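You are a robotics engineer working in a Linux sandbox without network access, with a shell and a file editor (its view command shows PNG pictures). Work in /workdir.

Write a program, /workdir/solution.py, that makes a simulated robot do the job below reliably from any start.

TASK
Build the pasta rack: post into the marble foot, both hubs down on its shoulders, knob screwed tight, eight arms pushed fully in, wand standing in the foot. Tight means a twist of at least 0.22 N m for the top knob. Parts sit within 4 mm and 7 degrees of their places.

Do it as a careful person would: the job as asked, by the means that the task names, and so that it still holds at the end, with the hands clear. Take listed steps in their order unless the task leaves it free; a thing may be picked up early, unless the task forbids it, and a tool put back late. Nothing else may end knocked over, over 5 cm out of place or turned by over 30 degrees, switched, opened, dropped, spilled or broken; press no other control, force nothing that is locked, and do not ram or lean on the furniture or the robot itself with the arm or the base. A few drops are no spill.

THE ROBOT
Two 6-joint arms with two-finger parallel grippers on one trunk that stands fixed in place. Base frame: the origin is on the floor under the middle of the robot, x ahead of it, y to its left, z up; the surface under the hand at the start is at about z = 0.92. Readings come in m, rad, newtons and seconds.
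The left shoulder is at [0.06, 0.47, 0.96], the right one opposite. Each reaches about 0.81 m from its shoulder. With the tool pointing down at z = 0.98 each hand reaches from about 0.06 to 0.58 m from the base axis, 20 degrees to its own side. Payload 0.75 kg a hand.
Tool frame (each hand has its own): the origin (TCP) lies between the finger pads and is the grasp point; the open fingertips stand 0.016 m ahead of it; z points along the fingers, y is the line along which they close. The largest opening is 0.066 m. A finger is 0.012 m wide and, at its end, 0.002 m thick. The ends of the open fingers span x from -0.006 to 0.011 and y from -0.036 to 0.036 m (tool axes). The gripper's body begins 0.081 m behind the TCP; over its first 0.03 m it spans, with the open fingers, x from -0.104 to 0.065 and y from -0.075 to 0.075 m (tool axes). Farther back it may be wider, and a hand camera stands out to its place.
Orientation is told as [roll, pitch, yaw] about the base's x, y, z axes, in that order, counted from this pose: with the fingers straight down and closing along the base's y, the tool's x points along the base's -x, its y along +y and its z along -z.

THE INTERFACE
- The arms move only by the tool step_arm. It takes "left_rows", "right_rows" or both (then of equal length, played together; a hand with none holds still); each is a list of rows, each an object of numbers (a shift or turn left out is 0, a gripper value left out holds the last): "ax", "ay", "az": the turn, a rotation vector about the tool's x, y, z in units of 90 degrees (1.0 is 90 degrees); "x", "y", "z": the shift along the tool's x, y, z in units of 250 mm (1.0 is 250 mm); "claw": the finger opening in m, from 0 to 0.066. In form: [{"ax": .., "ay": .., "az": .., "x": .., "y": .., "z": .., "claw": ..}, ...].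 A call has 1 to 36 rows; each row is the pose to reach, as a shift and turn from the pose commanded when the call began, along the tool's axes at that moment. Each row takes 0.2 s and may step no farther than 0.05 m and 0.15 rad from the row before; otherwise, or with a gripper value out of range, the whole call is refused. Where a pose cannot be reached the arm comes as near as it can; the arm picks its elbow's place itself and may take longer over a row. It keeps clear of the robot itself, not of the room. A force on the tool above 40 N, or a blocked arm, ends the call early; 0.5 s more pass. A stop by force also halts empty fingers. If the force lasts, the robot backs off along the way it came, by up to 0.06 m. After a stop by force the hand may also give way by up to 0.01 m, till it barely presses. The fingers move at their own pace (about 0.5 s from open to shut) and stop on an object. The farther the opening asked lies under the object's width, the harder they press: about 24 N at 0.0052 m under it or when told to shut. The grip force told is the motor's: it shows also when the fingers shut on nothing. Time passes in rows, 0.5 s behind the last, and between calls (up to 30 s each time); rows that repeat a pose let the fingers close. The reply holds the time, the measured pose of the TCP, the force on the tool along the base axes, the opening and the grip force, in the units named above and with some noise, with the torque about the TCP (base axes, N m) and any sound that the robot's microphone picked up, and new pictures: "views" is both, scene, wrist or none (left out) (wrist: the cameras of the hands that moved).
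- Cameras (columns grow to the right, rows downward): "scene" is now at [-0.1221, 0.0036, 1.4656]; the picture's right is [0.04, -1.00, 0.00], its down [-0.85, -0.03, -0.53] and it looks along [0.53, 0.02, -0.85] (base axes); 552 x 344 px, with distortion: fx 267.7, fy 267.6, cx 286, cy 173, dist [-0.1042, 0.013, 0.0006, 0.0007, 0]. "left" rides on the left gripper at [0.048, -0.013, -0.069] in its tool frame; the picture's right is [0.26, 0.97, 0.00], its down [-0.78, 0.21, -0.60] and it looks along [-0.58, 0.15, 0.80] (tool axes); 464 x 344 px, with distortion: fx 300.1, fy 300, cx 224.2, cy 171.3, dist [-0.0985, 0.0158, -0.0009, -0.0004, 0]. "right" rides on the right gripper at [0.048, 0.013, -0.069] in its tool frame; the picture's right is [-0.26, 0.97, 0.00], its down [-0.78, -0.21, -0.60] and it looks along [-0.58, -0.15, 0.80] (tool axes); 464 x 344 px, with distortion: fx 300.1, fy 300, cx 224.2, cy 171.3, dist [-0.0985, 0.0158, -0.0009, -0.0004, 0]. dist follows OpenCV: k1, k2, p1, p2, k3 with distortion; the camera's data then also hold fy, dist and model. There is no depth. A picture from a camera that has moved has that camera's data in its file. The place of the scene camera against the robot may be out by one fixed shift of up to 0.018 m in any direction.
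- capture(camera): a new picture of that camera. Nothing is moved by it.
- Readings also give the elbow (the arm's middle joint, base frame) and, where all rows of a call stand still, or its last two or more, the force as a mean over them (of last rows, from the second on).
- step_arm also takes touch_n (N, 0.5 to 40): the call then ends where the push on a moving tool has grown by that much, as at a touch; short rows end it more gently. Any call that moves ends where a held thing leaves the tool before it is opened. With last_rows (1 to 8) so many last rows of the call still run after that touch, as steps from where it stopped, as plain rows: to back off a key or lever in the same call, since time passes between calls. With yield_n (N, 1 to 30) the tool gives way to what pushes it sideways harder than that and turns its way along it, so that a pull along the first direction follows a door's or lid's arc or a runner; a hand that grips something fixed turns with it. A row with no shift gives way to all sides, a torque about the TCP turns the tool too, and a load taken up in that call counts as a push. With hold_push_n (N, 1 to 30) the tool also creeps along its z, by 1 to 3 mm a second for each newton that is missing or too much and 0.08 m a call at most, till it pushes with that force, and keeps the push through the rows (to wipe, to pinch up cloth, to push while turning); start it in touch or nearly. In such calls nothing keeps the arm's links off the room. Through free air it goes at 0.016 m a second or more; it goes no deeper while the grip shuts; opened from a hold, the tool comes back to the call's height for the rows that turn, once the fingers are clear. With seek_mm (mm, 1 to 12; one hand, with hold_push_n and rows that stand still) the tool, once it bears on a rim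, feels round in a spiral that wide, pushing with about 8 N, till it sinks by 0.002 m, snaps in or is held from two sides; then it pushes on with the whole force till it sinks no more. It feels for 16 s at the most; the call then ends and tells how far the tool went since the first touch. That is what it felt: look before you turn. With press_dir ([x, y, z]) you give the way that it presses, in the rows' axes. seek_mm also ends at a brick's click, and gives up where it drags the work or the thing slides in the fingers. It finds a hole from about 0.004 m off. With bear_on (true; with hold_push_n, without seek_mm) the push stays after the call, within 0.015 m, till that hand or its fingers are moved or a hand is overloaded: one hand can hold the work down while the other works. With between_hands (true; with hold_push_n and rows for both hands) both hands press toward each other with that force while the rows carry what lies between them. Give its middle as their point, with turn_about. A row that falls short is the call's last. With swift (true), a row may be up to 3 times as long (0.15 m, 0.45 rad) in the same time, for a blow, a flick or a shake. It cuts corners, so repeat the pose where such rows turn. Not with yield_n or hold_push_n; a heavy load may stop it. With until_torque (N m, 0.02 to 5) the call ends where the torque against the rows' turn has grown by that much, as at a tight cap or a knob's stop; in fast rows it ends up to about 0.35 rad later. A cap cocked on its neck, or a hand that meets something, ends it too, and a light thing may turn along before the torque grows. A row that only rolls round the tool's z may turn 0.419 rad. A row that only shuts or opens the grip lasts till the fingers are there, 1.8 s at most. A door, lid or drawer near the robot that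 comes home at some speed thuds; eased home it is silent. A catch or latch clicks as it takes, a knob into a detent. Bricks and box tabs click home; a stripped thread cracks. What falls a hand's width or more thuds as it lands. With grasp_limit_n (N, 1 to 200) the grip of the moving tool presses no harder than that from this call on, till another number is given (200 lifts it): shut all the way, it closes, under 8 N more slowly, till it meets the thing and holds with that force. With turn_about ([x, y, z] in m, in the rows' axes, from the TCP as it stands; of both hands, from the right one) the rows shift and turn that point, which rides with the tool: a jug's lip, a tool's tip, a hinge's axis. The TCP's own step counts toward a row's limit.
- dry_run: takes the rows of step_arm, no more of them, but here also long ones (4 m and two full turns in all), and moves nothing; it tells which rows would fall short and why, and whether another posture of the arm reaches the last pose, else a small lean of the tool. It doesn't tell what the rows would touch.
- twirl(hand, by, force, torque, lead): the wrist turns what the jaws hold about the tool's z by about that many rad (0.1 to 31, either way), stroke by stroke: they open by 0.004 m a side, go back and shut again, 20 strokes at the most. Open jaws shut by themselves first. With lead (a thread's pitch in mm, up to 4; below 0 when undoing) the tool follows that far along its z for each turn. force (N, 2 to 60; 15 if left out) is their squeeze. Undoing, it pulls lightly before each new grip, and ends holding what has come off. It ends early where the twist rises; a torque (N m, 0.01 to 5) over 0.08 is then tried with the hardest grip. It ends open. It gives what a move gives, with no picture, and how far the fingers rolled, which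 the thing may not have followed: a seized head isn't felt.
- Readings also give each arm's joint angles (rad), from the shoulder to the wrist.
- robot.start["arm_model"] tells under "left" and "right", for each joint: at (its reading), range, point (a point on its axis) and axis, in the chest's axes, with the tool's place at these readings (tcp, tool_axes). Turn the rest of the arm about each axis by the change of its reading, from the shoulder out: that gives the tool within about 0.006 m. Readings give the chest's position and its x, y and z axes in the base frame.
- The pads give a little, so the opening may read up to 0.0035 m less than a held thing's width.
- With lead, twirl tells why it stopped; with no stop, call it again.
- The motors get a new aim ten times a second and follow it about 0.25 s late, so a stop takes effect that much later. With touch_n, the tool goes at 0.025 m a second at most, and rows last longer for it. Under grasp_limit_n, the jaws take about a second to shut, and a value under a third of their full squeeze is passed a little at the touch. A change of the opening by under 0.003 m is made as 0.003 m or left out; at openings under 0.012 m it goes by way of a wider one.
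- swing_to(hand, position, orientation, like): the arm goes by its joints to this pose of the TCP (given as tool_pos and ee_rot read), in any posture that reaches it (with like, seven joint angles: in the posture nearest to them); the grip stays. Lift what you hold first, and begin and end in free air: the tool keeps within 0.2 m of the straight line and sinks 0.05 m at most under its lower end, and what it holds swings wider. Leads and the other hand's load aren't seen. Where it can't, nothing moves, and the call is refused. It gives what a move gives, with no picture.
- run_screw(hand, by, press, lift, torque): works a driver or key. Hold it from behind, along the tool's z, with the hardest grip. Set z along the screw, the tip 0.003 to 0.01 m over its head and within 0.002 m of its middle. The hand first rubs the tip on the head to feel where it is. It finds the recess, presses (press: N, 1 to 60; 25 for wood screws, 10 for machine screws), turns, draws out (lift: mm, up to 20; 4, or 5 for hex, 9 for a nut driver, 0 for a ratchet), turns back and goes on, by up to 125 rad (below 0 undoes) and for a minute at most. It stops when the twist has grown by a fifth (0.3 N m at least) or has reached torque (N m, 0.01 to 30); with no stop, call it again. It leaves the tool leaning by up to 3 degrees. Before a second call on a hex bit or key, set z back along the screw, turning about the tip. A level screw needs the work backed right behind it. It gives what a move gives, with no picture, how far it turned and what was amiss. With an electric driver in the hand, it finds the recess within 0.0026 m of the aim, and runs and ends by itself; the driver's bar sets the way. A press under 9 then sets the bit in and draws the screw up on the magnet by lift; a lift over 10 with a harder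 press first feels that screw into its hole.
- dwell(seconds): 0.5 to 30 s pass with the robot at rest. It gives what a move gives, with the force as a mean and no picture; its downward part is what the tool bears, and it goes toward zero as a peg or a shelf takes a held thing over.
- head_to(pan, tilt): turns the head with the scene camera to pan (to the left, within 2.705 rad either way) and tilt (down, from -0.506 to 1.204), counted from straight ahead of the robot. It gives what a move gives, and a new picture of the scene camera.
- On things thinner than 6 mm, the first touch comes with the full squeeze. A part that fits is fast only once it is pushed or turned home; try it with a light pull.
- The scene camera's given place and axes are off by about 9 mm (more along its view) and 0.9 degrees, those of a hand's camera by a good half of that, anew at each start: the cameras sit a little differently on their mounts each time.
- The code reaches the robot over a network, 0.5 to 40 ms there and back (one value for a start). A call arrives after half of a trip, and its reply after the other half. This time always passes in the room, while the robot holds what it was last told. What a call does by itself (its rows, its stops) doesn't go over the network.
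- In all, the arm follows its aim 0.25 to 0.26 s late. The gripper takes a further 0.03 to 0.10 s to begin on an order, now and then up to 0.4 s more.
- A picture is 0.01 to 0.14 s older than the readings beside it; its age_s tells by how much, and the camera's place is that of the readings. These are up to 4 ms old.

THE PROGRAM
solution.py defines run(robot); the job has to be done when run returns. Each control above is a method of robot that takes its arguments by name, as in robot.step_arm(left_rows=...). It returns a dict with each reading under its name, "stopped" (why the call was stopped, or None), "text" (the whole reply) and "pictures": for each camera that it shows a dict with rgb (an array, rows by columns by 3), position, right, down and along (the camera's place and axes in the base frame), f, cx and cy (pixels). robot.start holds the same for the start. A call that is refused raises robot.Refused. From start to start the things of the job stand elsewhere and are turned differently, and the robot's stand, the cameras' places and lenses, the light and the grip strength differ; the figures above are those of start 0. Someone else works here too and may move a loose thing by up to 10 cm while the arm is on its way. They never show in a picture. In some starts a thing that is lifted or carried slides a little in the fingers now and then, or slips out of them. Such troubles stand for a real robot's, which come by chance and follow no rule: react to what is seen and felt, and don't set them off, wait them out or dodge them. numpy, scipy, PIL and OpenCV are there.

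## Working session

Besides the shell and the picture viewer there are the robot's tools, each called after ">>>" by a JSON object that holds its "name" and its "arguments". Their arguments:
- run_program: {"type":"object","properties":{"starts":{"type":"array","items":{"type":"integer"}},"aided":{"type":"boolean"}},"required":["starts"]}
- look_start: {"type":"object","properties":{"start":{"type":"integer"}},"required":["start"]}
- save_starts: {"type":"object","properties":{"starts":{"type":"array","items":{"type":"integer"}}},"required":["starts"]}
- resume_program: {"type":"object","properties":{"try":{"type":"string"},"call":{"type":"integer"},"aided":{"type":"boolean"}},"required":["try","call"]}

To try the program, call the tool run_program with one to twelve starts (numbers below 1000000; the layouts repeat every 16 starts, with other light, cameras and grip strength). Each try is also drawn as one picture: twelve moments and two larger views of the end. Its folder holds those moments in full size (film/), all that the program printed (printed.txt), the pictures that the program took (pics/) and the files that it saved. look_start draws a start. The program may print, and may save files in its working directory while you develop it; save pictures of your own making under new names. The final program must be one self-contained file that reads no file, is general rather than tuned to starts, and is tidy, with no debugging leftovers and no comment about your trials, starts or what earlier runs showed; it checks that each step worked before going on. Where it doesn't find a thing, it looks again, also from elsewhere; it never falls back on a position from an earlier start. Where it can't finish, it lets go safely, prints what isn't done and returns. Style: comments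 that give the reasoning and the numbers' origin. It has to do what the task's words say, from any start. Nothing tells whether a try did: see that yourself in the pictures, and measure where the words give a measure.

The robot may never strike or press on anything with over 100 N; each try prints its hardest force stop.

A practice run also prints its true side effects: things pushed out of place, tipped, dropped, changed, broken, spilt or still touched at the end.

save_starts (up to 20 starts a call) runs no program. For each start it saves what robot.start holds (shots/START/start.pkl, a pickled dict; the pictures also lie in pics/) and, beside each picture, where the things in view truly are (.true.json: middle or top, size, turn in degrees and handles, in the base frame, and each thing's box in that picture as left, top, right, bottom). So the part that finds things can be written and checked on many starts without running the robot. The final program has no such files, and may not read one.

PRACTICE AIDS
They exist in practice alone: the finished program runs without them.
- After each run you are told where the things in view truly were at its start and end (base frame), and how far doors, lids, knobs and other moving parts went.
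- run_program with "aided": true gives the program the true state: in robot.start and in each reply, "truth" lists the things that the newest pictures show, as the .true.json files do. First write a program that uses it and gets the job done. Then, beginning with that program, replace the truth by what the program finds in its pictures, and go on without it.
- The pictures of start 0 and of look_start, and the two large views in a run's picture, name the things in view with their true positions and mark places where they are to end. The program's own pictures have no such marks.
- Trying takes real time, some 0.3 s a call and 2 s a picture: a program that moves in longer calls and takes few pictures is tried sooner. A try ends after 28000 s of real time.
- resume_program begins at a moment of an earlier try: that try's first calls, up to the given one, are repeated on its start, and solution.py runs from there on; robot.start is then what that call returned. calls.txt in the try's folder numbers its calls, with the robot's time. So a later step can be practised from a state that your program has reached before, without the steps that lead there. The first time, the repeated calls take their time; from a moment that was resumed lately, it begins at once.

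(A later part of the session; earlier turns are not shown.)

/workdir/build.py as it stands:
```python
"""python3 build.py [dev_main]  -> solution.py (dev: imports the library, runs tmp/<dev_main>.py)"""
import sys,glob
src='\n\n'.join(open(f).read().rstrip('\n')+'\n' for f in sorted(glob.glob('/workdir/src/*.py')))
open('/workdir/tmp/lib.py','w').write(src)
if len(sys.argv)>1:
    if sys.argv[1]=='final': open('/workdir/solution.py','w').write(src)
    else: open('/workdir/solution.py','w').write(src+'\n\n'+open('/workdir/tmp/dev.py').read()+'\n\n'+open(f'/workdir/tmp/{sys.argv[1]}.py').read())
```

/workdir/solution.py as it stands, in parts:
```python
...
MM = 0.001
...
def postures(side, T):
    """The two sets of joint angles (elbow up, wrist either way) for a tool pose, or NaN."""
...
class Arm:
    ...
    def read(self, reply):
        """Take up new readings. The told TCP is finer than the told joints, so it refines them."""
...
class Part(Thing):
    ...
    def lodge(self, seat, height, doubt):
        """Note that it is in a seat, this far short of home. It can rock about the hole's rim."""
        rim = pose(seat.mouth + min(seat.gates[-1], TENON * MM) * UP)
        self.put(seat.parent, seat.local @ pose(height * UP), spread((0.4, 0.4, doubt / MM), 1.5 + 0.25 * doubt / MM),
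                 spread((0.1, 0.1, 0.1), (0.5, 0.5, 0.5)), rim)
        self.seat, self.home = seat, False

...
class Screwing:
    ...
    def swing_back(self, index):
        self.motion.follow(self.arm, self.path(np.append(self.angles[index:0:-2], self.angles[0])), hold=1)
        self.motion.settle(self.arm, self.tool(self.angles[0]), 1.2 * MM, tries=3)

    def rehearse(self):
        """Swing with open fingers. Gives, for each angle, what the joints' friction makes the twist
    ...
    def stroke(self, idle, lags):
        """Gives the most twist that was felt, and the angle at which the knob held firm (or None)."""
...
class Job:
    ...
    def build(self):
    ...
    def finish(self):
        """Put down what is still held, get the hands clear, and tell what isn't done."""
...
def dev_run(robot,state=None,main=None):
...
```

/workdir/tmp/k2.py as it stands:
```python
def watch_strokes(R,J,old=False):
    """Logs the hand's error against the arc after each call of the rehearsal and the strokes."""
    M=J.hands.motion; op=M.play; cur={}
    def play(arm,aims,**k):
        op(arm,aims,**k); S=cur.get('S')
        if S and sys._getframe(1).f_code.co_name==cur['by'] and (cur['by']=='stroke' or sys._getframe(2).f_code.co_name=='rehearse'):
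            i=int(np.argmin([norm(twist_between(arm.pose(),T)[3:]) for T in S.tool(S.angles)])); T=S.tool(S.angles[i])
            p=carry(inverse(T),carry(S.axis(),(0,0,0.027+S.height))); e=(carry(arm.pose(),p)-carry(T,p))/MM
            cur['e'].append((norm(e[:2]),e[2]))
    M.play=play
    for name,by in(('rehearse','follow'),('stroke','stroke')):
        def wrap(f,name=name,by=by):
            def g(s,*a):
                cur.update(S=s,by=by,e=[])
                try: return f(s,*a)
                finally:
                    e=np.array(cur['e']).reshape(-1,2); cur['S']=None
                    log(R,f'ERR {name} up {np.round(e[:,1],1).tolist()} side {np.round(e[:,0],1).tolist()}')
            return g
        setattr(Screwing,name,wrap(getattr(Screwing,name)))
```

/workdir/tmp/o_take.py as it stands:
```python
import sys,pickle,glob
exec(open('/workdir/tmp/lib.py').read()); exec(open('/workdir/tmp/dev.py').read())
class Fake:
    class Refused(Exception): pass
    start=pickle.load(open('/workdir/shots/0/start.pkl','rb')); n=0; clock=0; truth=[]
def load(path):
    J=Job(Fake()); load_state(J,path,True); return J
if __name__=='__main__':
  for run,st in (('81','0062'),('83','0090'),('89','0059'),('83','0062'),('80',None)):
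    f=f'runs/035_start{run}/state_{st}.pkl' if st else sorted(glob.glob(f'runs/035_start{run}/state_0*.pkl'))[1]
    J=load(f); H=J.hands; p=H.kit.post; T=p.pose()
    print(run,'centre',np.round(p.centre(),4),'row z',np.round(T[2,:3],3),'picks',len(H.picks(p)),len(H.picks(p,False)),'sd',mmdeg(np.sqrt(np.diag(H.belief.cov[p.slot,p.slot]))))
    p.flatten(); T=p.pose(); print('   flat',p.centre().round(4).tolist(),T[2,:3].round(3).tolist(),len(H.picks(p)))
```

```bash
cd /workdir && cat src/d_space.py | sed -n 1,75p; cat src/g_finding.py
```

```text
# ---------------------------------------------------------------------------------------------
# Free space. Everything is a set of boxes, and ways are planned in joint space.
# ---------------------------------------------------------------------------------------------

class Stuck(Exception):
    """A step didn't work; the caller may look again and try anew."""


FAR = 0.04      # gaps are only worked out up to this
# Besides the worktop and the robot's own stand: the kitchen's things stand behind the parts, a
# row of low ones first, then jugs and machines. Their zones are kept free as a whole.
WORKTOP = Shape().box((200, -1200, 0), (1500, 1200, 920))
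ROOM = Shape().box((-400, -700, 0), (200, 700, 890)).box((-400, -130, 0), (0, 130, 1700))
ROOM.box((690, -900, 0), (1500, 900, 1400)).box((540, -900, 0), (700, -230, 1090))
BACK_ROW = Shape().box((550, -230, 0), (700, 900, 990))
PLINTH = Shape().box((-170, -90, -80), (90, 90, 45))


def boxes_of(shape, T):
    return T[..., None, :, :] @ shape.boxes, shape.halves


def joined(sets):
    return np.concatenate([s[0] for s in sets], -3), np.concatenate([s[1] for s in sets])


def gaps_between(moving, others):
    """For each of n placings of a set of boxes, its least gap to the other boxes.

    The gap is the widest separation along the 15 axes that can part two boxes."""
    (A, half_a), (B, half_b) = moving, others
    B = np.broadcast_to(B, (len(A),) + B.shape[-3:])
    reach_a, reach_b = (np.einsum('nkij,kj->nki', abs(T[..., :3, :3]), h) for T, h in ((A, half_a), (B, half_b)))
    apart = abs(A[:, :, None, :3, 3] - B[:, None, :, :3, 3]) - reach_a[:, :, None] - reach_b[:, None]
    n, i, j = np.nonzero((apart < FAR).all(-1))
    D = inverse(A[n, i]) @ B[n, j]
    own, their = np.broadcast_to(np.eye(3), (len(n), 3, 3)), np.swapaxes(D[:, :3, :3], 1, 2)
    axes = unit(np.concatenate([own, their, np.cross(own[:, :, None], their[:, None]).reshape(-1, 9, 3)], 1))
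    gap = (abs(axes @ D[:, :3, 3:]) - abs(axes) @ half_a[i, :, None]
           - abs(axes @ D[:, :3, :3]) @ half_b[j, :, None])[..., 0]
    least = np.full(len(A), FAR)
    np.minimum.at(least, n, np.where(norm(axes) > 0.5, gap, -1.0).max(1))
    return least


def hand_boxes(tool, width):
    """The gripper's body and its fingers, as two sets."""
    return boxes_of(GRIPPER, tool), boxes_of(fingers_shape(width), tool)


def arm_boxes(arm, q, width):
    frames = arm.frames(q)
    return joined([boxes_of(UPPER_ARM, frames[1]), boxes_of(FOREARM, frames[2]), *hand_boxes(frames[-1], width)])


class Space:
    """What one arm may bump into, with the fingers this wide and these (shape, pose) loads."""

    def __init__(self, arm, obstacles, width, loads=(), touched=()):
        self.arm, self.width, self.loads = arm, width, loads
        self.obstacles = joined(obstacles)
        self.touched = joined(touched) if touched else None     # these only fingers and load may touch
        self.plinth = boxes_of(PLINTH, arm.shoulder)

    def gaps(self, q, fine=1):
        """The least gap at each posture; that of fingers and load counts fine times."""
        frames = self.arm.frames(np.atleast_2d(q))
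        body, fingers = hand_boxes(frames[-1], self.width)
        upper, fore = boxes_of(UPPER_ARM, frames[1]), boxes_of(FOREARM, frames[2])
        loads = [boxes_of(shape, frames[-1] @ T) for shape, T in self.loads]
        hand = joined([body, fingers] + loads)
        gaps = [gaps_between(joined([upper, fore, body]), self.obstacles),
                gaps_between(joined([fingers] + loads), self.obstacles) * fine,
                gaps_between(hand, self.plinth), gaps_between(hand, upper)]
        if loads:
# ---------------------------------------------------------------------------------------------
# Finding. Colour proposes places on the table; the fit of the edges decides between them.
# ---------------------------------------------------------------------------------------------

ASKEW = 15      # mm: a fallen part lies between the table and the foot's top, which is 35 mm higher


def ramp(value, low, high):
    return np.clip((value - low) / (high - low), 0, 1)


class Plan:
    """A picture as a map of the table, in cells of 3 mm, as far as the arms reach."""
    CELL = 3 * MM
    GRID = np.stack(np.meshgrid(np.arange(0.2, 0.71, CELL), np.arange(-0.72, 0.72, CELL), indexing='ij'), -1)

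    def __init__(self, view):
        self.view = view
        uv, shown = self.pixels(TABLE)
        logs = np.log(view.image + 8)
        near = shown & (self.GRID[..., 0] > 0.26) & (self.GRID[..., 0] < 0.55) & (abs(self.GRID[..., 1]) < 0.55)
        table = cv2.remap(logs, uv, None, cv2.INTER_LINEAR)[near if near.any() else shown]
        # Told as ratios to the orange table's, colours hardly change with exposure and colour cast.
        red, green, blue = np.moveaxis(logs - np.median(table, 0), -1, 0)
        self.warmth = red - blue
        self.stuffs = {'marble': ramp(blue - red, 0.35, 0.6) * ramp(green, 0.0, 0.3),
                       'pale': ramp(1.2 * green - red, 0.07, 0.2) * ramp(green, -0.1, 0.2),
                       'dark': (ramp(red + 0.45 * blue - 1.6 * green, 0.06, 0.17)
                                * ramp(blue - red, 0.55, 0.35) * ramp(red - green, 0.55, 0.4)),
                       'red': ramp(red - green, 0.25, 0.45)}

    def pixels(self, height):
        X = carry(inverse(self.view.pose), np.dstack([self.GRID, np.full(self.GRID.shape[:2], height)]))
        uv = self.view.project(X)
        return uv.astype(np.float32), (X[..., 2] > 0.02) & (abs(X[..., :2]).max(-1) < 1.5 * X[..., 2]) & self.view.shows(uv)

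    def outline(self, shape, T):
        """The pixels that a shape covers."""
        mask = np.zeros(self.view.free.shape, np.uint8)
        for corners in shape.corners(inverse(self.view.pose) @ T):
            if (corners[:, 2] > 0.02).all():
                cv2.fillConvexPoly(mask, cv2.convexHull(np.round(self.view.project(corners) * 8).astype(np.int32)), 1, shift=3)
        return mask

    def unexplained(self, stuff, members):
        """Where this stuff shows, other than on known things. What lies on the foot is warmer than its marble."""
        shows = self.stuffs[stuff]
        for owner, shape, T in self.view.solids:
            if owner not in members and getattr(owner, 'stuff', True):
                covered = cv2.dilate(self.outline(shape, T), np.ones((3, 3))) > 0
                if owner and owner.stuff == 'marble' and covered.any():
                    covered &= self.warmth < np.median(self.warmth[covered]) + 0.12
                shows = shows * ~covered
        return shows

    def spots(self, members, count):
        """The likeliest shifts and turns on the table for these things together: {thing: its
        pose about the origin}. Each is scored by its colour within its outline, less that round it."""
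        corners = {thing: thing.shape.corners(T) for thing, T in members.items()}
        points = np.vstack([c.reshape(-1, 3) for c in corners.values()])
        low, high, radius = points[:, 2].min(), points[:, 2].max(), norm(points[:, :2]).max()
        uv, shown = self.pixels((low + high) / 2)
        maps = {stuff: cv2.remap(self.unexplained(stuff, members).astype(np.float32), uv, None, cv2.INTER_LINEAR) * shown
                for stuff in {thing.stuff for thing in members}}
        gap = int(0.4 * (high - low) / self.CELL)       # seen at a slant, its sides stand out by about this
        half = int(radius / self.CELL) + gap + 4
        best, yaws = np.full(shown.shape, -1.0), np.zeros(shown.shape)
        for yaw in np.arange(0, 2 * np.pi, 6 * MM / radius):
            score = 0
            for stuff, map_ in maps.items():
                inside = np.zeros((2 * half + 1,) * 2, np.uint8)
                for box in (box for thing in members if thing.stuff == stuff for box in corners[thing]):
                    cells = carry(turn('z', yaw), box)[:, 1::-1] / self.CELL + half
                    cv2.fillConvexPoly(inside, cv2.convexHull(np.round(cells * 8).astype(np.int32)), 1, shift=3)
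                near, far = (cv2.dilate(inside, np.ones((3, 3)), iterations=n).astype(np.float32) for n in (gap, gap + 3))
                kernel = inside / inside.sum() - (far - near) / (far - near).sum()
                score = score + cv2.filter2D(map_, -1, kernel.astype(np.float32), borderType=cv2.BORDER_REPLICATE) / len(maps)
            yaws[score > best], best = yaw, np.maximum(best, score)
        found = []
        best[(self.GRID[..., 0] < 0.23) | (self.GRID[..., 0] > 0.68)] = -1
        while len(found) < count and best.max() > 0.12:
            cell = np.unravel_index(best.argmax(), best.shape)
            found.append((best[cell], pose(np.r_[self.GRID[cell], 0]) @ turn('z', yaws[cell])))
            best[norm(self.GRID - self.GRID[cell]) < 0.025] = -1
        return found

    def contrast(self, thing, T):
        """The same score in the picture itself, for a pose that has been fitted."""
        inside = self.outline(thing.shape, T) * self.view.free
        around = cv2.dilate(inside, np.ones((9, 9))) - cv2.dilate(inside, np.ones((3, 3)))
        stuff = self.unexplained(thing.stuff, [thing])
        return np.sum(stuff * inside) / max(inside.sum(), 1) - np.sum(stuff * around) / max(around.sum(), 1)

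    def raised(self, part, T):
        """The pose that shows like T, but lies 20 mm higher."""
        sight = self.view.pose[:3, 3] - carry(T, part.middle)
        return shifted(T, sight / sight[2] * 0.02)

    def darkness(self, point):
        """How dark a spot is against the 9 mm round it, from 0 to 1."""
        ring = point + 0.011 * spins(8)[:, :3, 0]
        uv = self.view.project(carry(inverse(self.view.pose), np.vstack([point + 0.002 * spins(8)[:, :3, 0], ring])))
        grey = cv2.remap(self.view.image, uv[None].astype(np.float32), None, cv2.INTER_LINEAR)[0].sum(1)
        return 1 - grey[:8].mean() / np.median(grey[8:]) if self.view.shows(uv).all() else 0.0


def find_in_hand(eyes, view, part):
    """Search for a held part that has swung far about the line between the pads, or slid far along its length."""
    take_back, arm, local, found = eyes.remember(), part.parent, part.local(), []
    guesses = [(turn('y', angle) @ local, 2 * abs(angle)) for angle in np.arange(-105, 106, 15) * DEG]
    guesses += [(local @ pose(slide * UP), 30 * abs(slide)) for slide in np.linspace(-0.7, 0.7, 14) * part.shape.halves.max()]
    for guess, cost in guesses:
        part.clasp(arm, guess)
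        fit = eyes.match(view, part, 5)[0]
        if fit and fit.quality > eyes.GOOD + 4 / fit.count:
            found.append((fit.merit - cost, twisted(part.local(), fit.twist)))
    if found:
        part.clasp(arm, max(found, key=lambda f: f[0])[1])
        part.loosen(3)
        if eyes.measure(view, part):
            return True
    take_back()
    return False


def hangs_as_gripped(eyes, view, part):
    """Whether a long part shows in the hand as it was meant to be gripped. Its long edges fit as well
    if it has been moved along its length, by up to 10 cm, so all such places are tried against it."""
    take_back, arm, local, found = eyes.remember(), part.parent, part.local(), []
    for slide in np.linspace(-0.1, 0.1, 21):
        part.clasp(arm, local @ pose(slide * UP))
        fit = eyes.match(view, part, 2)[0]
        if fit:
            found.append((fit.merit, slide + fit.twist[2]))
    take_back()
    merit, slide = max(found, default=(0, 0))
    return merit > 0 and abs(slide) < 0.012      # the staging leaves 20 mm over the seat


def find(eyes, view, part, stray=False):
    """Search the table for a part, with what it carries; if it isn't there, nothing is changed.
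    A stray one may have fallen: it can lie on any side, and be propped up on something."""
    take_back, was = eyes.remember(), part.pose() if part.known else None
    part.sought = True
    view.pose, view.solids = eyes.viewpoint(view.eye)[0], eyes.solids(view.eye)
    plan, found = Plan(view), []
    load = [other for other in eyes.things if other.parent is part]
    for resting in part.restings[:None if stray else 1]:
        members = {part: resting} if part.stuff else {other: resting @ other.local() for other in load}
        for score, spot in plan.spots(members, 5) if members else []:
            if not part.stuff:
                found.append((score + 0.7, spot @ resting))
                continue
            for T in spot @ spins(2) @ resting:
                for T, askew in [(T, 0), (plan.raised(part, T), ASKEW)][:1 + stray]:
                    part.lay(T, 6, askew)
                    fit = eyes.match(view, part, guessed=part)[0]
                    if fit and fit.quality > eyes.GOOD:
                        contrast = plan.contrast(part, twisted(T, fit.twist))
                        found.append((fit.quality - 2 / fit.count + 0.5 * contrast - 0.004 * (fit.surprise + askew), T))
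    for score, T in sorted(found, key=lambda f: -f[0]):
        part.lay(T, 6 if part.stuff else 3, ASKEW * stray)
        if score < 0.75 or not any(eyes.measure(view, member, guessed=part) for member in members):
            continue
        if part.name != 'foot':
            return True
        # Only the wand's hole tells the foot's corners apart. It is dark by 0.4, a vein by 0.1.
        # A foot that was known before has turned by less than 45 degrees since.
        turns = part.pose() @ spins(4)
        signs = np.array([plan.darkness(carry(T, np.array([*WAND_HOLE, FOOT_TOP]) * MM)) for T in turns])
        if load:
            signs = turns[:, :3, 0] @ was[:3, 0]
        part.lay(turns[signs.argmax()], 2)
        if signs.max() > 0.22 and eyes.measure(view, part, guessed=part):
            return True
    take_back()
    return False
```

```bash
cd /workdir && for s in 100 104 106 107; do echo "=== $s"; grep -n "INJECT\|PRINT\|survey ->\|find .* True -> True" runs/036_start$s/trace.txt | cut -c1-190 | head -16; python3 - $s <<'E'
import json,sys
last={}
for l in open(f'runs/036_start{sys.argv[1]}/truth.jsonl'):
    n,t=json.loads(l)
    for x in t:
        if x[0] in('top knob','red wand','water jug') or (x[0]=='rack arm' and x[1][2]<0.935): last[x[0]]=(n,x[1:])
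print(last)
E
done
```

```text
=== 100
34:  39   113s   14c       INJECT shift 33
39:  50   131s   16c PRINT Setback: the post does not hang right in the fingers.
40:  55   140s   20c find scene post True -> True [0.32 0.32 0.93] z[0.07 1.   0.  ] | post off [ 2  2 -1]
41:  57   148s   24c find left post True -> True [0.32 0.32 0.94] z[ 0.07  1.   -0.  ] | post off [0 0 3]
45:  61   160s   25c survey -> True [0.32 0.32 0.93] z[0.07 1.   0.01] | post off [1 0 0]
215: 332   570s   50c     INJECT drop knob at [0.41 0.07 1.31]
218: 334   574s   50c PRINT Setback: injected drop.
222: 346   619s   78c find left knob True -> True [ 0.41 -0.11  0.93] z[-0.1   0.78 -0.62]
224: 352   652s   79c survey -> False [ 0.41 -0.11  0.93] z[-0.1   0.78 -0.62]
232: 369   744s  115c PRINT Setback: the right arm was stopped: out of reach.
245: 404   928s  196c PRINT Setback: not found: knob.
258: 437  1115s  276c PRINT Setback: not found: knob.
271: 468  1288s  364c PRINT Setback: not found: knob.
284: 502  1490s  455c PRINT Setback: not found: knob.
297: 535  1702s  553c PRINT Setback: not found: knob.
310: 567  1896s  652c PRINT Setback: not found: knob.
{'red wand': (704, [[0.406, -0.418, 0.941], -83.0, 90]), 'top knob': (695, [[0.169, -0.127, 0.06], 27.0, 76]), 'water jug': (697, [[0.62, -0.32, 1.0], -90.0, 0])}
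=== 104
34:  41   125s   15c       INJECT shift 57
39:  50   142s   17c PRINT Setback: the post does not hang right in the fingers.
40:  55   150s   21c find scene post True -> True [0.3  0.29 0.93] z[-0.03  1.    0.02] | post off [ 0  5 -4]
41:  58   164s   25c find left post True -> True [0.3  0.29 0.94] z[-0.02  1.    0.07] | post off [-4  4 12]
44:  67   195s   26c survey -> False [0.3  0.29 0.94] z[0.02 1.   0.06] | post off [-3  1  2]
45:  69   201s   29c find left post True -> True [0.3  0.29 0.94] z[-0.02  1.   -0.02] | post off [-3  1  6]
49:  73   213s   30c survey -> True [0.3  0.29 0.93] z[-0.02  1.    0.  ] | post off [-3  2  1]
286: 627  1101s   68c     PRINT The knob held against 0.40 N m.
515: 964  1673s  121c     INJECT slide rod 6 at [ 0.48 -0.34  1.14]
637:1125  1976s  155c       INJECT drop wand at [0.17 0.15 1.01]
641:1127  1981s  155c PRINT Setback: injected drop.
642:1133  2002s  158c find scene wand True -> True [0.2  0.11 0.92] z[-0.99  0.12 -0.08] | wand off [-14  -4  27]
643:1135  2009s  161c find left wand True -> True [0.23 0.11 0.92] z[-0.88  0.37 -0.29] | wand off [17 -5 28]
646:1142  2029s  162c survey -> False [0.22 0.12 0.92] z[-0.78  0.42 -0.47] | wand off [ 8  6 28]
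647:1145  2039s  165c find left wand True -> True [0.22 0.12 0.91] z[ 0.82 -0.57  0.07] | wand off [ 1  6 20]
649:1149  2055s  166c survey -> False [0.22 0.12 0.91] z[ 0.82 -0.57  0.07] | wand off [ 1  6 20]
{'red wand': (1483, [[0.175, 0.057, 0.052], -149.0, 89]), 'top knob': (1492, [[0.403, 0.011, 1.261], 129.0, 0]), 'water jug': (1488, [[0.62, -0.32, 1.0], -90.0, 0])}
=== 106
34:  40   126s   15c       INJECT shift -65
39:  50   144s   17c PRINT Setback: the post does not hang right in the fingers.
40:  55   153s   21c find scene post True -> True [0.32 0.31 0.93] z[-0.1   0.99  0.02] | post off [ 7  4 -2]
41:  57   162s   24c find left post True -> True [0.32 0.3  0.94] z[-0.09  1.   -0.01] | post off [5 0 3]
45:  61   174s   25c survey -> True [0.32 0.31 0.93] z[-0.09  1.   -0.  ] | post off [4 2 0]
108: 165   337s   38c       INJECT slide pale hub at [0.43 0.24 1.02]
319: 787  1320s   75c     PRINT The knob held against 0.37 N m.
373: 889  1491s   86c     INJECT slide rod 2 at [ 0.6  -0.17  1.4 ]
542:1118  1882s  125c     INJECT drop rod 6 at [ 0.46 -0.29  1.08]
545:1120  1886s  125c PRINT Setback: injected drop.
547:1129  1914s  130c find right rod 6 True -> True [ 0.54 -0.33  0.93] z[-0.57 -0.82  0.06] | rod 6 off [10  7 -1]
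551:1134  1931s  131c survey -> True [ 0.54 -0.33  0.93] z[-0.54 -0.84  0.  ] | rod 6 off [6 3 0]
556:1134  1931s  131c PRINT Setback: the rod 6 seems to lie where neither hand can take it.
558:1143  1958s  136c find right rod 6 True -> True [ 0.53 -0.33  0.93] z[-0.56 -0.83  0.08] | rod 6 off [5 4 3]
562:1148  1978s  136c survey -> True [ 0.54 -0.33  0.93] z[-0.54 -0.84 -0.  ] | rod 6 off [6 2 0]
567:1148  1978s  137c PRINT Setback: the rod 6 seems to lie where neither hand can take it.
{'red wand': (1420, [[0.372, -0.452, 0.941], -103.0, 90]), 'top knob': (1420, [[0.434, -0.026, 1.261], -132.0, 0]), 'water jug': (1420, [[0.62, -0.32, 1.0], -90.0, 0]), 'rack arm': (1420, [[0.529, -0.335, 0.926], 57.0, 35])}
=== 107
34:  41   133s   15c       INJECT shift 78
39:  51   150s   18c PRINT Setback: the post does not hang right in the fingers.
40:  56   159s   22c find scene post True -> True [0.28 0.31 0.93] z[-0.02  1.    0.01] | post off [ 1  4 -3]
41:  58   166s   25c find left post True -> True [0.28 0.31 0.93] z[-0.02  1.    0.01] | post off [-1  2  1]
45:  63   186s   26c survey -> True [0.28 0.31 0.93] z[-0.02  1.    0.  ] | post off [-1  2  0]
279: 634  1146s   71c     PRINT The knob held against 0.43 N m.
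417: 835  1491s  101c     INJECT drop rod 4 at [ 0.46 -0.21  1.18]
420: 837  1495s  101c PRINT Setback: injected drop.
421: 842  1506s  103c find scene rod 4 True -> True [ 0.56 -0.07  0.93] z[-0.04 -1.    0.04] | rod 4 off [ 12 238   5]
429: 863  1596s  121c find right rod 4 True -> True [ 0.25 -0.38  0.92] z[ 0.02 -1.    0.03] | rod 4 off [-155  -27  -24]
433: 868  1613s  122c survey -> False [ 0.24 -0.38  0.92] z[ 0.01 -1.   -0.  ] | rod 4 off [-164  -27  -24]
435: 873  1632s  127c find right rod 4 True -> True [ 0.56 -0.31  0.93] z[ 0.26 -0.96  0.02] | rod 4 off [ 5  3 -1]
439: 879  1659s  128c survey -> True [ 0.55 -0.31  0.93] z[ 0.27 -0.96  0.  ] | rod 4 off [3 3 1]
444: 879  1659s  129c PRINT Setback: the rod 4 seems to lie where neither hand can take it.
445: 884  1671s  131c find scene rod 4 True -> True [ 0.56 -0.07  0.93] z[ 0.04  1.   -0.04] | rod 4 off [ 12 238   5]
447: 889  1688s  137c find right rod 4 True -> True [ 0.55 -0.31  0.93] z[ 0.26 -0.96  0.06] | rod 4 off [ 4  5 -1]
{'red wand': (1371, [[0.404, -0.388, 0.941], -81.0, 90]), 'top knob': (1371, [[0.417, 0.018, 1.261], -46.0, 0]), 'water jug': (1371, [[0.62, -0.32, 1.0], -90.0, 0]), 'rack arm': (1371, [[0.55, -0.312, 0.926], -74.0, 104])}
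```

```bash
cd /workdir && grep -H "left the tool\|slipped out" runs/*/printed.txt | cut -c1-150; echo; for f in runs/0{22,23,24,25,26,31,36}_*/trace.txt; do grep -H -B3 "PRINT.*\(left the tool\|slipped out\)" $f | grep -v "PRINT\|fingers:" | cut -c1-175; done 2>/dev/null | head -50; sed -n 75,132p src/d_space.py
```

```text
runs/022_start10/printed.txt:Setback: the left arm was stopped: stopped in row 5 (left hand): the held thing left the tool; the commanded pose is now 
runs/022_start10/printed.txt:Setback: the post has slipped out of the fingers.
runs/022_start10/printed.txt:Setback: the left arm was stopped: stopped in row 1 (left hand): the held thing left the tool; the commanded pose is now 
runs/022_start10/printed.txt:Setback: the dark hub has slipped out of the fingers.
runs/022_start3/printed.txt:Setback: the left arm was stopped: stopped in row 6 (left hand): the held thing left the tool; the commanded pose is now t
runs/022_start3/printed.txt:Setback: the dark hub has slipped out of the fingers.
runs/023_start13/printed.txt:Setback: the left arm was stopped: stopped in row 1 (left hand): the held thing left the tool; the commanded p
runs/023_start35/printed.txt:Setback: the right arm was stopped: stopped in row 16 (right hand): the held thing left the tool; the commande
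runs/023_start35/printed.txt:Setback: the right arm was stopped: stopped in row 27 (right hand): the held thing left the tool; the commande
runs/024_start47/printed.txt:Setback: the left arm was stopped: stopped in row 4 (right hand): the held thing left the tool; the commanded 
runs/024_start50/printed.txt:Setback: the right arm was stopped: stopped in row 27 (right hand): the held thing left the tool; the commande
runs/025_start58/printed.txt:Setback: the post has slipped out of the fingers.
runs/026_start70/printed.txt:Setback: the left arm was stopped: stopped in row 6 (left hand): the held thing left the tool; the commanded p
runs/027_start71/printed.txt:Setback: the right arm was stopped: stopped in row 2 (right hand): the held thing left the tool; the commanded
runs/027_start71/printed.txt:Setback: the left arm was stopped: stopped in row 4 (left hand): the held thing left the tool; the commanded p
runs/027_start71/printed.txt:Setback: the right arm was stopped: stopped in row 2 (right hand): the held thing left the tool; the commanded
runs/027_start71/printed.txt:Setback: the left arm was stopped: stopped in row 4 (left hand): the held thing left the tool; the commanded p
runs/027_start71/printed.txt:Setback: the left arm was stopped: stopped in row 4 (left hand): the held thing left the tool; the commanded p
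runs/027_start71/printed.txt:Setback: the left arm was stopped: stopped in row 4 (left hand): the held thing left the tool; the commanded p
runs/027_start71/printed.txt:Setback: the left arm was stopped: stopped in row 2 (left hand): the held thing left the tool; the commanded p
runs/027_start71/printed.txt:Setback: the left arm was stopped: stopped in row 4 (left hand): the held thing left the tool; the commanded p
runs/027_start71/printed.txt:Setback: the left arm was stopped: stopped in row 4 (left hand): the held thing left the tool; the commanded p
runs/031_start89/printed.txt:Setback: the left arm was stopped: stopped in row 6 (left hand): the held thing left the tool; the commanded p
runs/032_start106/printed.txt:Setback: the post has slipped out of the fingers.
runs/032_start98/printed.txt:Setback: the rod 5 has slipped out of the fingers.
runs/036_start98/printed.txt:Setback: the left arm was stopped: stopped in row 6 (left hand): the held thing left the tool; the commanded p

runs/023_start13/trace.txt- 255   443s   36c     hand_over !! the left arm was stopped: stopped in row 1 (left hand): the held thing left the tool; the commanded pose is now t
runs/023_start13/trace.txt- 255   443s   36c   fetch !! the left arm was stopped: stopped in row 1 (left hand): the held thing left the tool; the commanded pose is now the mea
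runs/023_start13/trace.txt- 255   443s   36c fit !! the left arm was stopped: stopped in row 1 (left hand): the held thing left the tool; the commanded pose is now the measure
runs/023_start35/trace.txt-1115  2019s  153c put_down rod 8
runs/023_start35/trace.txt-1116  2024s  153c   REPLY clock: 2023.5 | left_tool_pos: [0.2448, -0.0073, 1.0803] | left_ee_rot: [-1.92, 1.049, 0.26] | left_wrist_force: [0.3, -1.
runs/023_start35/trace.txt-1116  2024s  153c put_down !! the right arm was stopped: stopped in row 16 (right hand): the held thing left the tool; the commanded pose is now the
--
runs/023_start35/trace.txt-1145  2098s  163c     hand_over !! the right arm was stopped: stopped in row 27 (right hand): the held thing left the tool; the commanded pose is no
runs/023_start35/trace.txt-1145  2098s  163c   fetch !! the right arm was stopped: stopped in row 27 (right hand): the held thing left the tool; the commanded pose is now the 
runs/023_start35/trace.txt-1145  2098s  163c fit !! the right arm was stopped: stopped in row 27 (right hand): the held thing left the tool; the commanded pose is now the meas
runs/024_start47/trace.txt-1471  2701s  281c     hand_over !! the left arm was stopped: stopped in row 4 (right hand): the held thing left the tool; the commanded pose is now 
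runs/024_start47/trace.txt-1471  2701s  281c   fetch !! the left arm was stopped: stopped in row 4 (right hand): the held thing left the tool; the commanded pose is now the me
runs/024_start47/trace.txt-1471  2701s  281c fit !! the left arm was stopped: stopped in row 4 (right hand): the held thing left the tool; the commanded pose is now the measur
runs/024_start50/trace.txt- 698  1260s  101c     hand_over !! the right arm was stopped: stopped in row 27 (right hand): the held thing left the tool; the commanded pose is no
runs/024_start50/trace.txt- 698  1260s  101c   fetch !! the right arm was stopped: stopped in row 27 (right hand): the held thing left the tool; the commanded pose is now the 
runs/024_start50/trace.txt- 698  1260s  101c fit !! the right arm was stopped: stopped in row 27 (right hand): the held thing left the tool; the commanded pose is now the meas
runs/025_start58/trace.txt-  43   116s   16c   stage 
runs/025_start58/trace.txt-  45   125s   16c   stage !! the post has slipped out of the fingers
runs/025_start58/trace.txt-  45   125s   16c fit !! the post has slipped out of the fingers
runs/026_start70/trace.txt-  48   129s   17c     REPLY clock: 129.4 | left_tool_pos: [0.2987, 0.1993, 1.0009] | left_ee_rot: [-0.021, 0.503, 1.527] | left_wrist_force: [-2.2, 
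runs/026_start70/trace.txt-  48   129s   17c   fetch !! the left arm was stopped: stopped in row 6 (left hand): the held thing left the tool; the commanded pose is now the mea
runs/026_start70/trace.txt-  48   129s   17c fit !! the left arm was stopped: stopped in row 6 (left hand): the held thing left the tool; the commanded pose is now the measure
runs/031_start89/trace.txt- 150   279s   32c     REPLY clock: 278.9 | left_tool_pos: [0.459, 0.2974, 1.0105] | left_ee_rot: [-0.019, 0.063, 0.625] | left_wrist_force: [-1.2, -
runs/031_start89/trace.txt- 150   279s   32c   fetch !! the left arm was stopped: stopped in row 6 (left hand): the held thing left the tool; the commanded pose is now the mea
runs/031_start89/trace.txt- 150   279s   32c fit !! the left arm was stopped: stopped in row 6 (left hand): the held thing left the tool; the commanded pose is now the measure
runs/036_start98/trace.txt- 139   281s   35c     REPLY clock: 281.2 | left_tool_pos: [0.519, 0.284, 0.9984] | left_ee_rot: [0.005, 0.007, 0.489] | left_wrist_force: [6.9, -2.6
runs/036_start98/trace.txt- 139   281s   35c   fetch !! the left arm was stopped: stopped in row 6 (left hand): the held thing left the tool; the commanded pose is now the mea
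runs/036_start98/trace.txt- 139   281s   35c fit !! the left arm was stopped: stopped in row 6 (left hand): the held thing left the tool; the commanded pose is now the measure
        if loads:
            gaps.append(gaps_between(joined(loads), fore))
        if self.touched:
            gaps.append(gaps_between(joined([upper, fore, body]), self.touched))
        return np.min(gaps, 0)

    def route(self, start, goal, margin, random):
        """Joint angles to go by, from start to goal (RRT-connect, then shortcuts), or None."""
        ends = np.array([start, goal])
        at_ends = np.minimum(self.gaps(ends) - 1.5 * MM, margin)

        def free(a, b):
            q = np.linspace(a, b, int(abs(b - a) @ SWEEP / 0.012) + 2)
            # Near its ends a way may be as tight as they are.
            from_ends = abs(q[:, None] - ends) @ SWEEP
            needed = np.minimum(margin, (at_ends + 0.1 * np.maximum(from_ends - 0.03, 0)).min(1))
            return all((self.gaps(q[part]) >= needed[part]).all()
                       for part in (slice(2, None, 5), np.arange(len(q)) % 5 != 2) if len(q[part]))

        if free(start, goal):
            return [start, goal]
        trees = [([start], [None]), ([goal], [None])]
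        for attempt in range(900):
            (nodes, parents), (others, _) = trees[attempt % 2], trees[1 - attempt % 2]
            wish = np.clip(start + random.random() * (goal - start) + random.normal(size=6) * ROAM, LOWEST, HIGHEST)
            near = int((abs(nodes - wish) @ SWEEP).argmin())
            new = nodes[near] + (wish - nodes[near]) * min(1, random.uniform(0.05, 0.4) / (abs(wish - nodes[near]) @ SWEEP))
            if not free(nodes[near], new):
                continue
            nodes.append(new)
            parents.append(near)
            meet = int((abs(others - new) @ SWEEP).argmin())
            if free(new, others[meet]):
                way = []
                for (nodes, parents), k in zip(trees, (len(nodes) - 1, meet)[::1 - 2 * (attempt % 2)]):
                    way.reverse()
                    while k is not None:
                        way.append(nodes[k])
                        k = parents[k]
                return self.shortened(way, free)
        return None

    @staticmethod
    def shortened(way, free):
        short, k = [way[0]], 0
        while k < len(way) - 1:
            k = next(j for j in range(len(way) - 1, k, -1) if j == k + 1 or free(way[k], way[j]))
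            short.append(way[k])
        for _ in range(3):
            for k in range(1, len(short) - 1):
                nearer = short[k] + 0.35 * ((short[k - 1] + short[k + 1]) / 2 - short[k])
                if free(short[k - 1], nearer) and free(nearer, short[k + 1]):
                    short[k] = nearer
        return short


SWEEP = np.array([0.6, 0.6, 0.45, 0.2, 0.22, 0.12])     # m that the hand sweeps per rad of each joint
ROAM = np.array([0.4, 0.5, 0.5, 0.8, 0.8, 0.8])
```

```bash
cd /workdir && cat tmp/k2.py > tmp/k4.py && cat >> tmp/k4.py <<'E'
def main(R,J):
    watch_strokes(R,J); J.build(); J.finish()
def run(robot):
    dev_run(robot,main=main)
E
python3 build.py k4 && python3 -c "import ast;ast.parse(open('solution.py').read())"
# quick offline check of the changed code and its logger with a stand-in arm
python3 - <<'E'
exec(open('/workdir/tmp/o_take.py').read().split("if __name__")[0]); exec(open('/workdir/tmp/k2.py').read())
import os; os.chdir('/tmp'); open('trace.txt','w')
J=load('/workdir/runs/036_start98/state_0496.pkl'); H=J.hands; K=J.kit; K.knob.lodge(K.knob.seat,0,2*MM); M=H.motion
def play(arm,aims,**k):
    arm.aim=np.array(aims[-1]); arm.q=arm.aim+np.array([0,0.03,0.01,0,0,0]); arm.width=0.0305 if arm.claw==0 else arm.claw; arm.moment=np.zeros(3)
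M.play=play; watch_strokes(H.robot,J)
S=Screwing(H); S.arm.q=S.postures[0].copy(); S.arm.aim=S.arm.q.copy(); S.swing_back(0); a=S.rehearse(); print(S.stroke(*a)); print(open('trace.txt').read())
E
```

```text
(0.0, None)
 496     0s    1c ERR rehearse up [-0.5, -0.8, -1.0, -1.2, -1.4, -1.6, -1.7, -1.8, -1.9, -1.9, -1.9, -1.9, 0.2, -7.3, 0.4, -7.1, -6.9, -6.7, -6.6, -6.4, -6.2, -6.0, -5.7, -5.5] side [3.1, 3.1, 3.1, 3.1, 3.1, 3.2, 3.2, 3.3, 3.4, 3.5, 3.5, 3.6, 3.5, 6.5, 3.5, 6.5, 6.5, 6.5, 6.4, 6.4, 6.2, 6.1, 5.9, 5.7]
 496     0s    1c ERR stroke up [-1.5, -1.5, -1.5, -1.5, -1.5, -1.5] side [0.0, 0.0, 0.0, 0.0, 0.0, 0.0]
```

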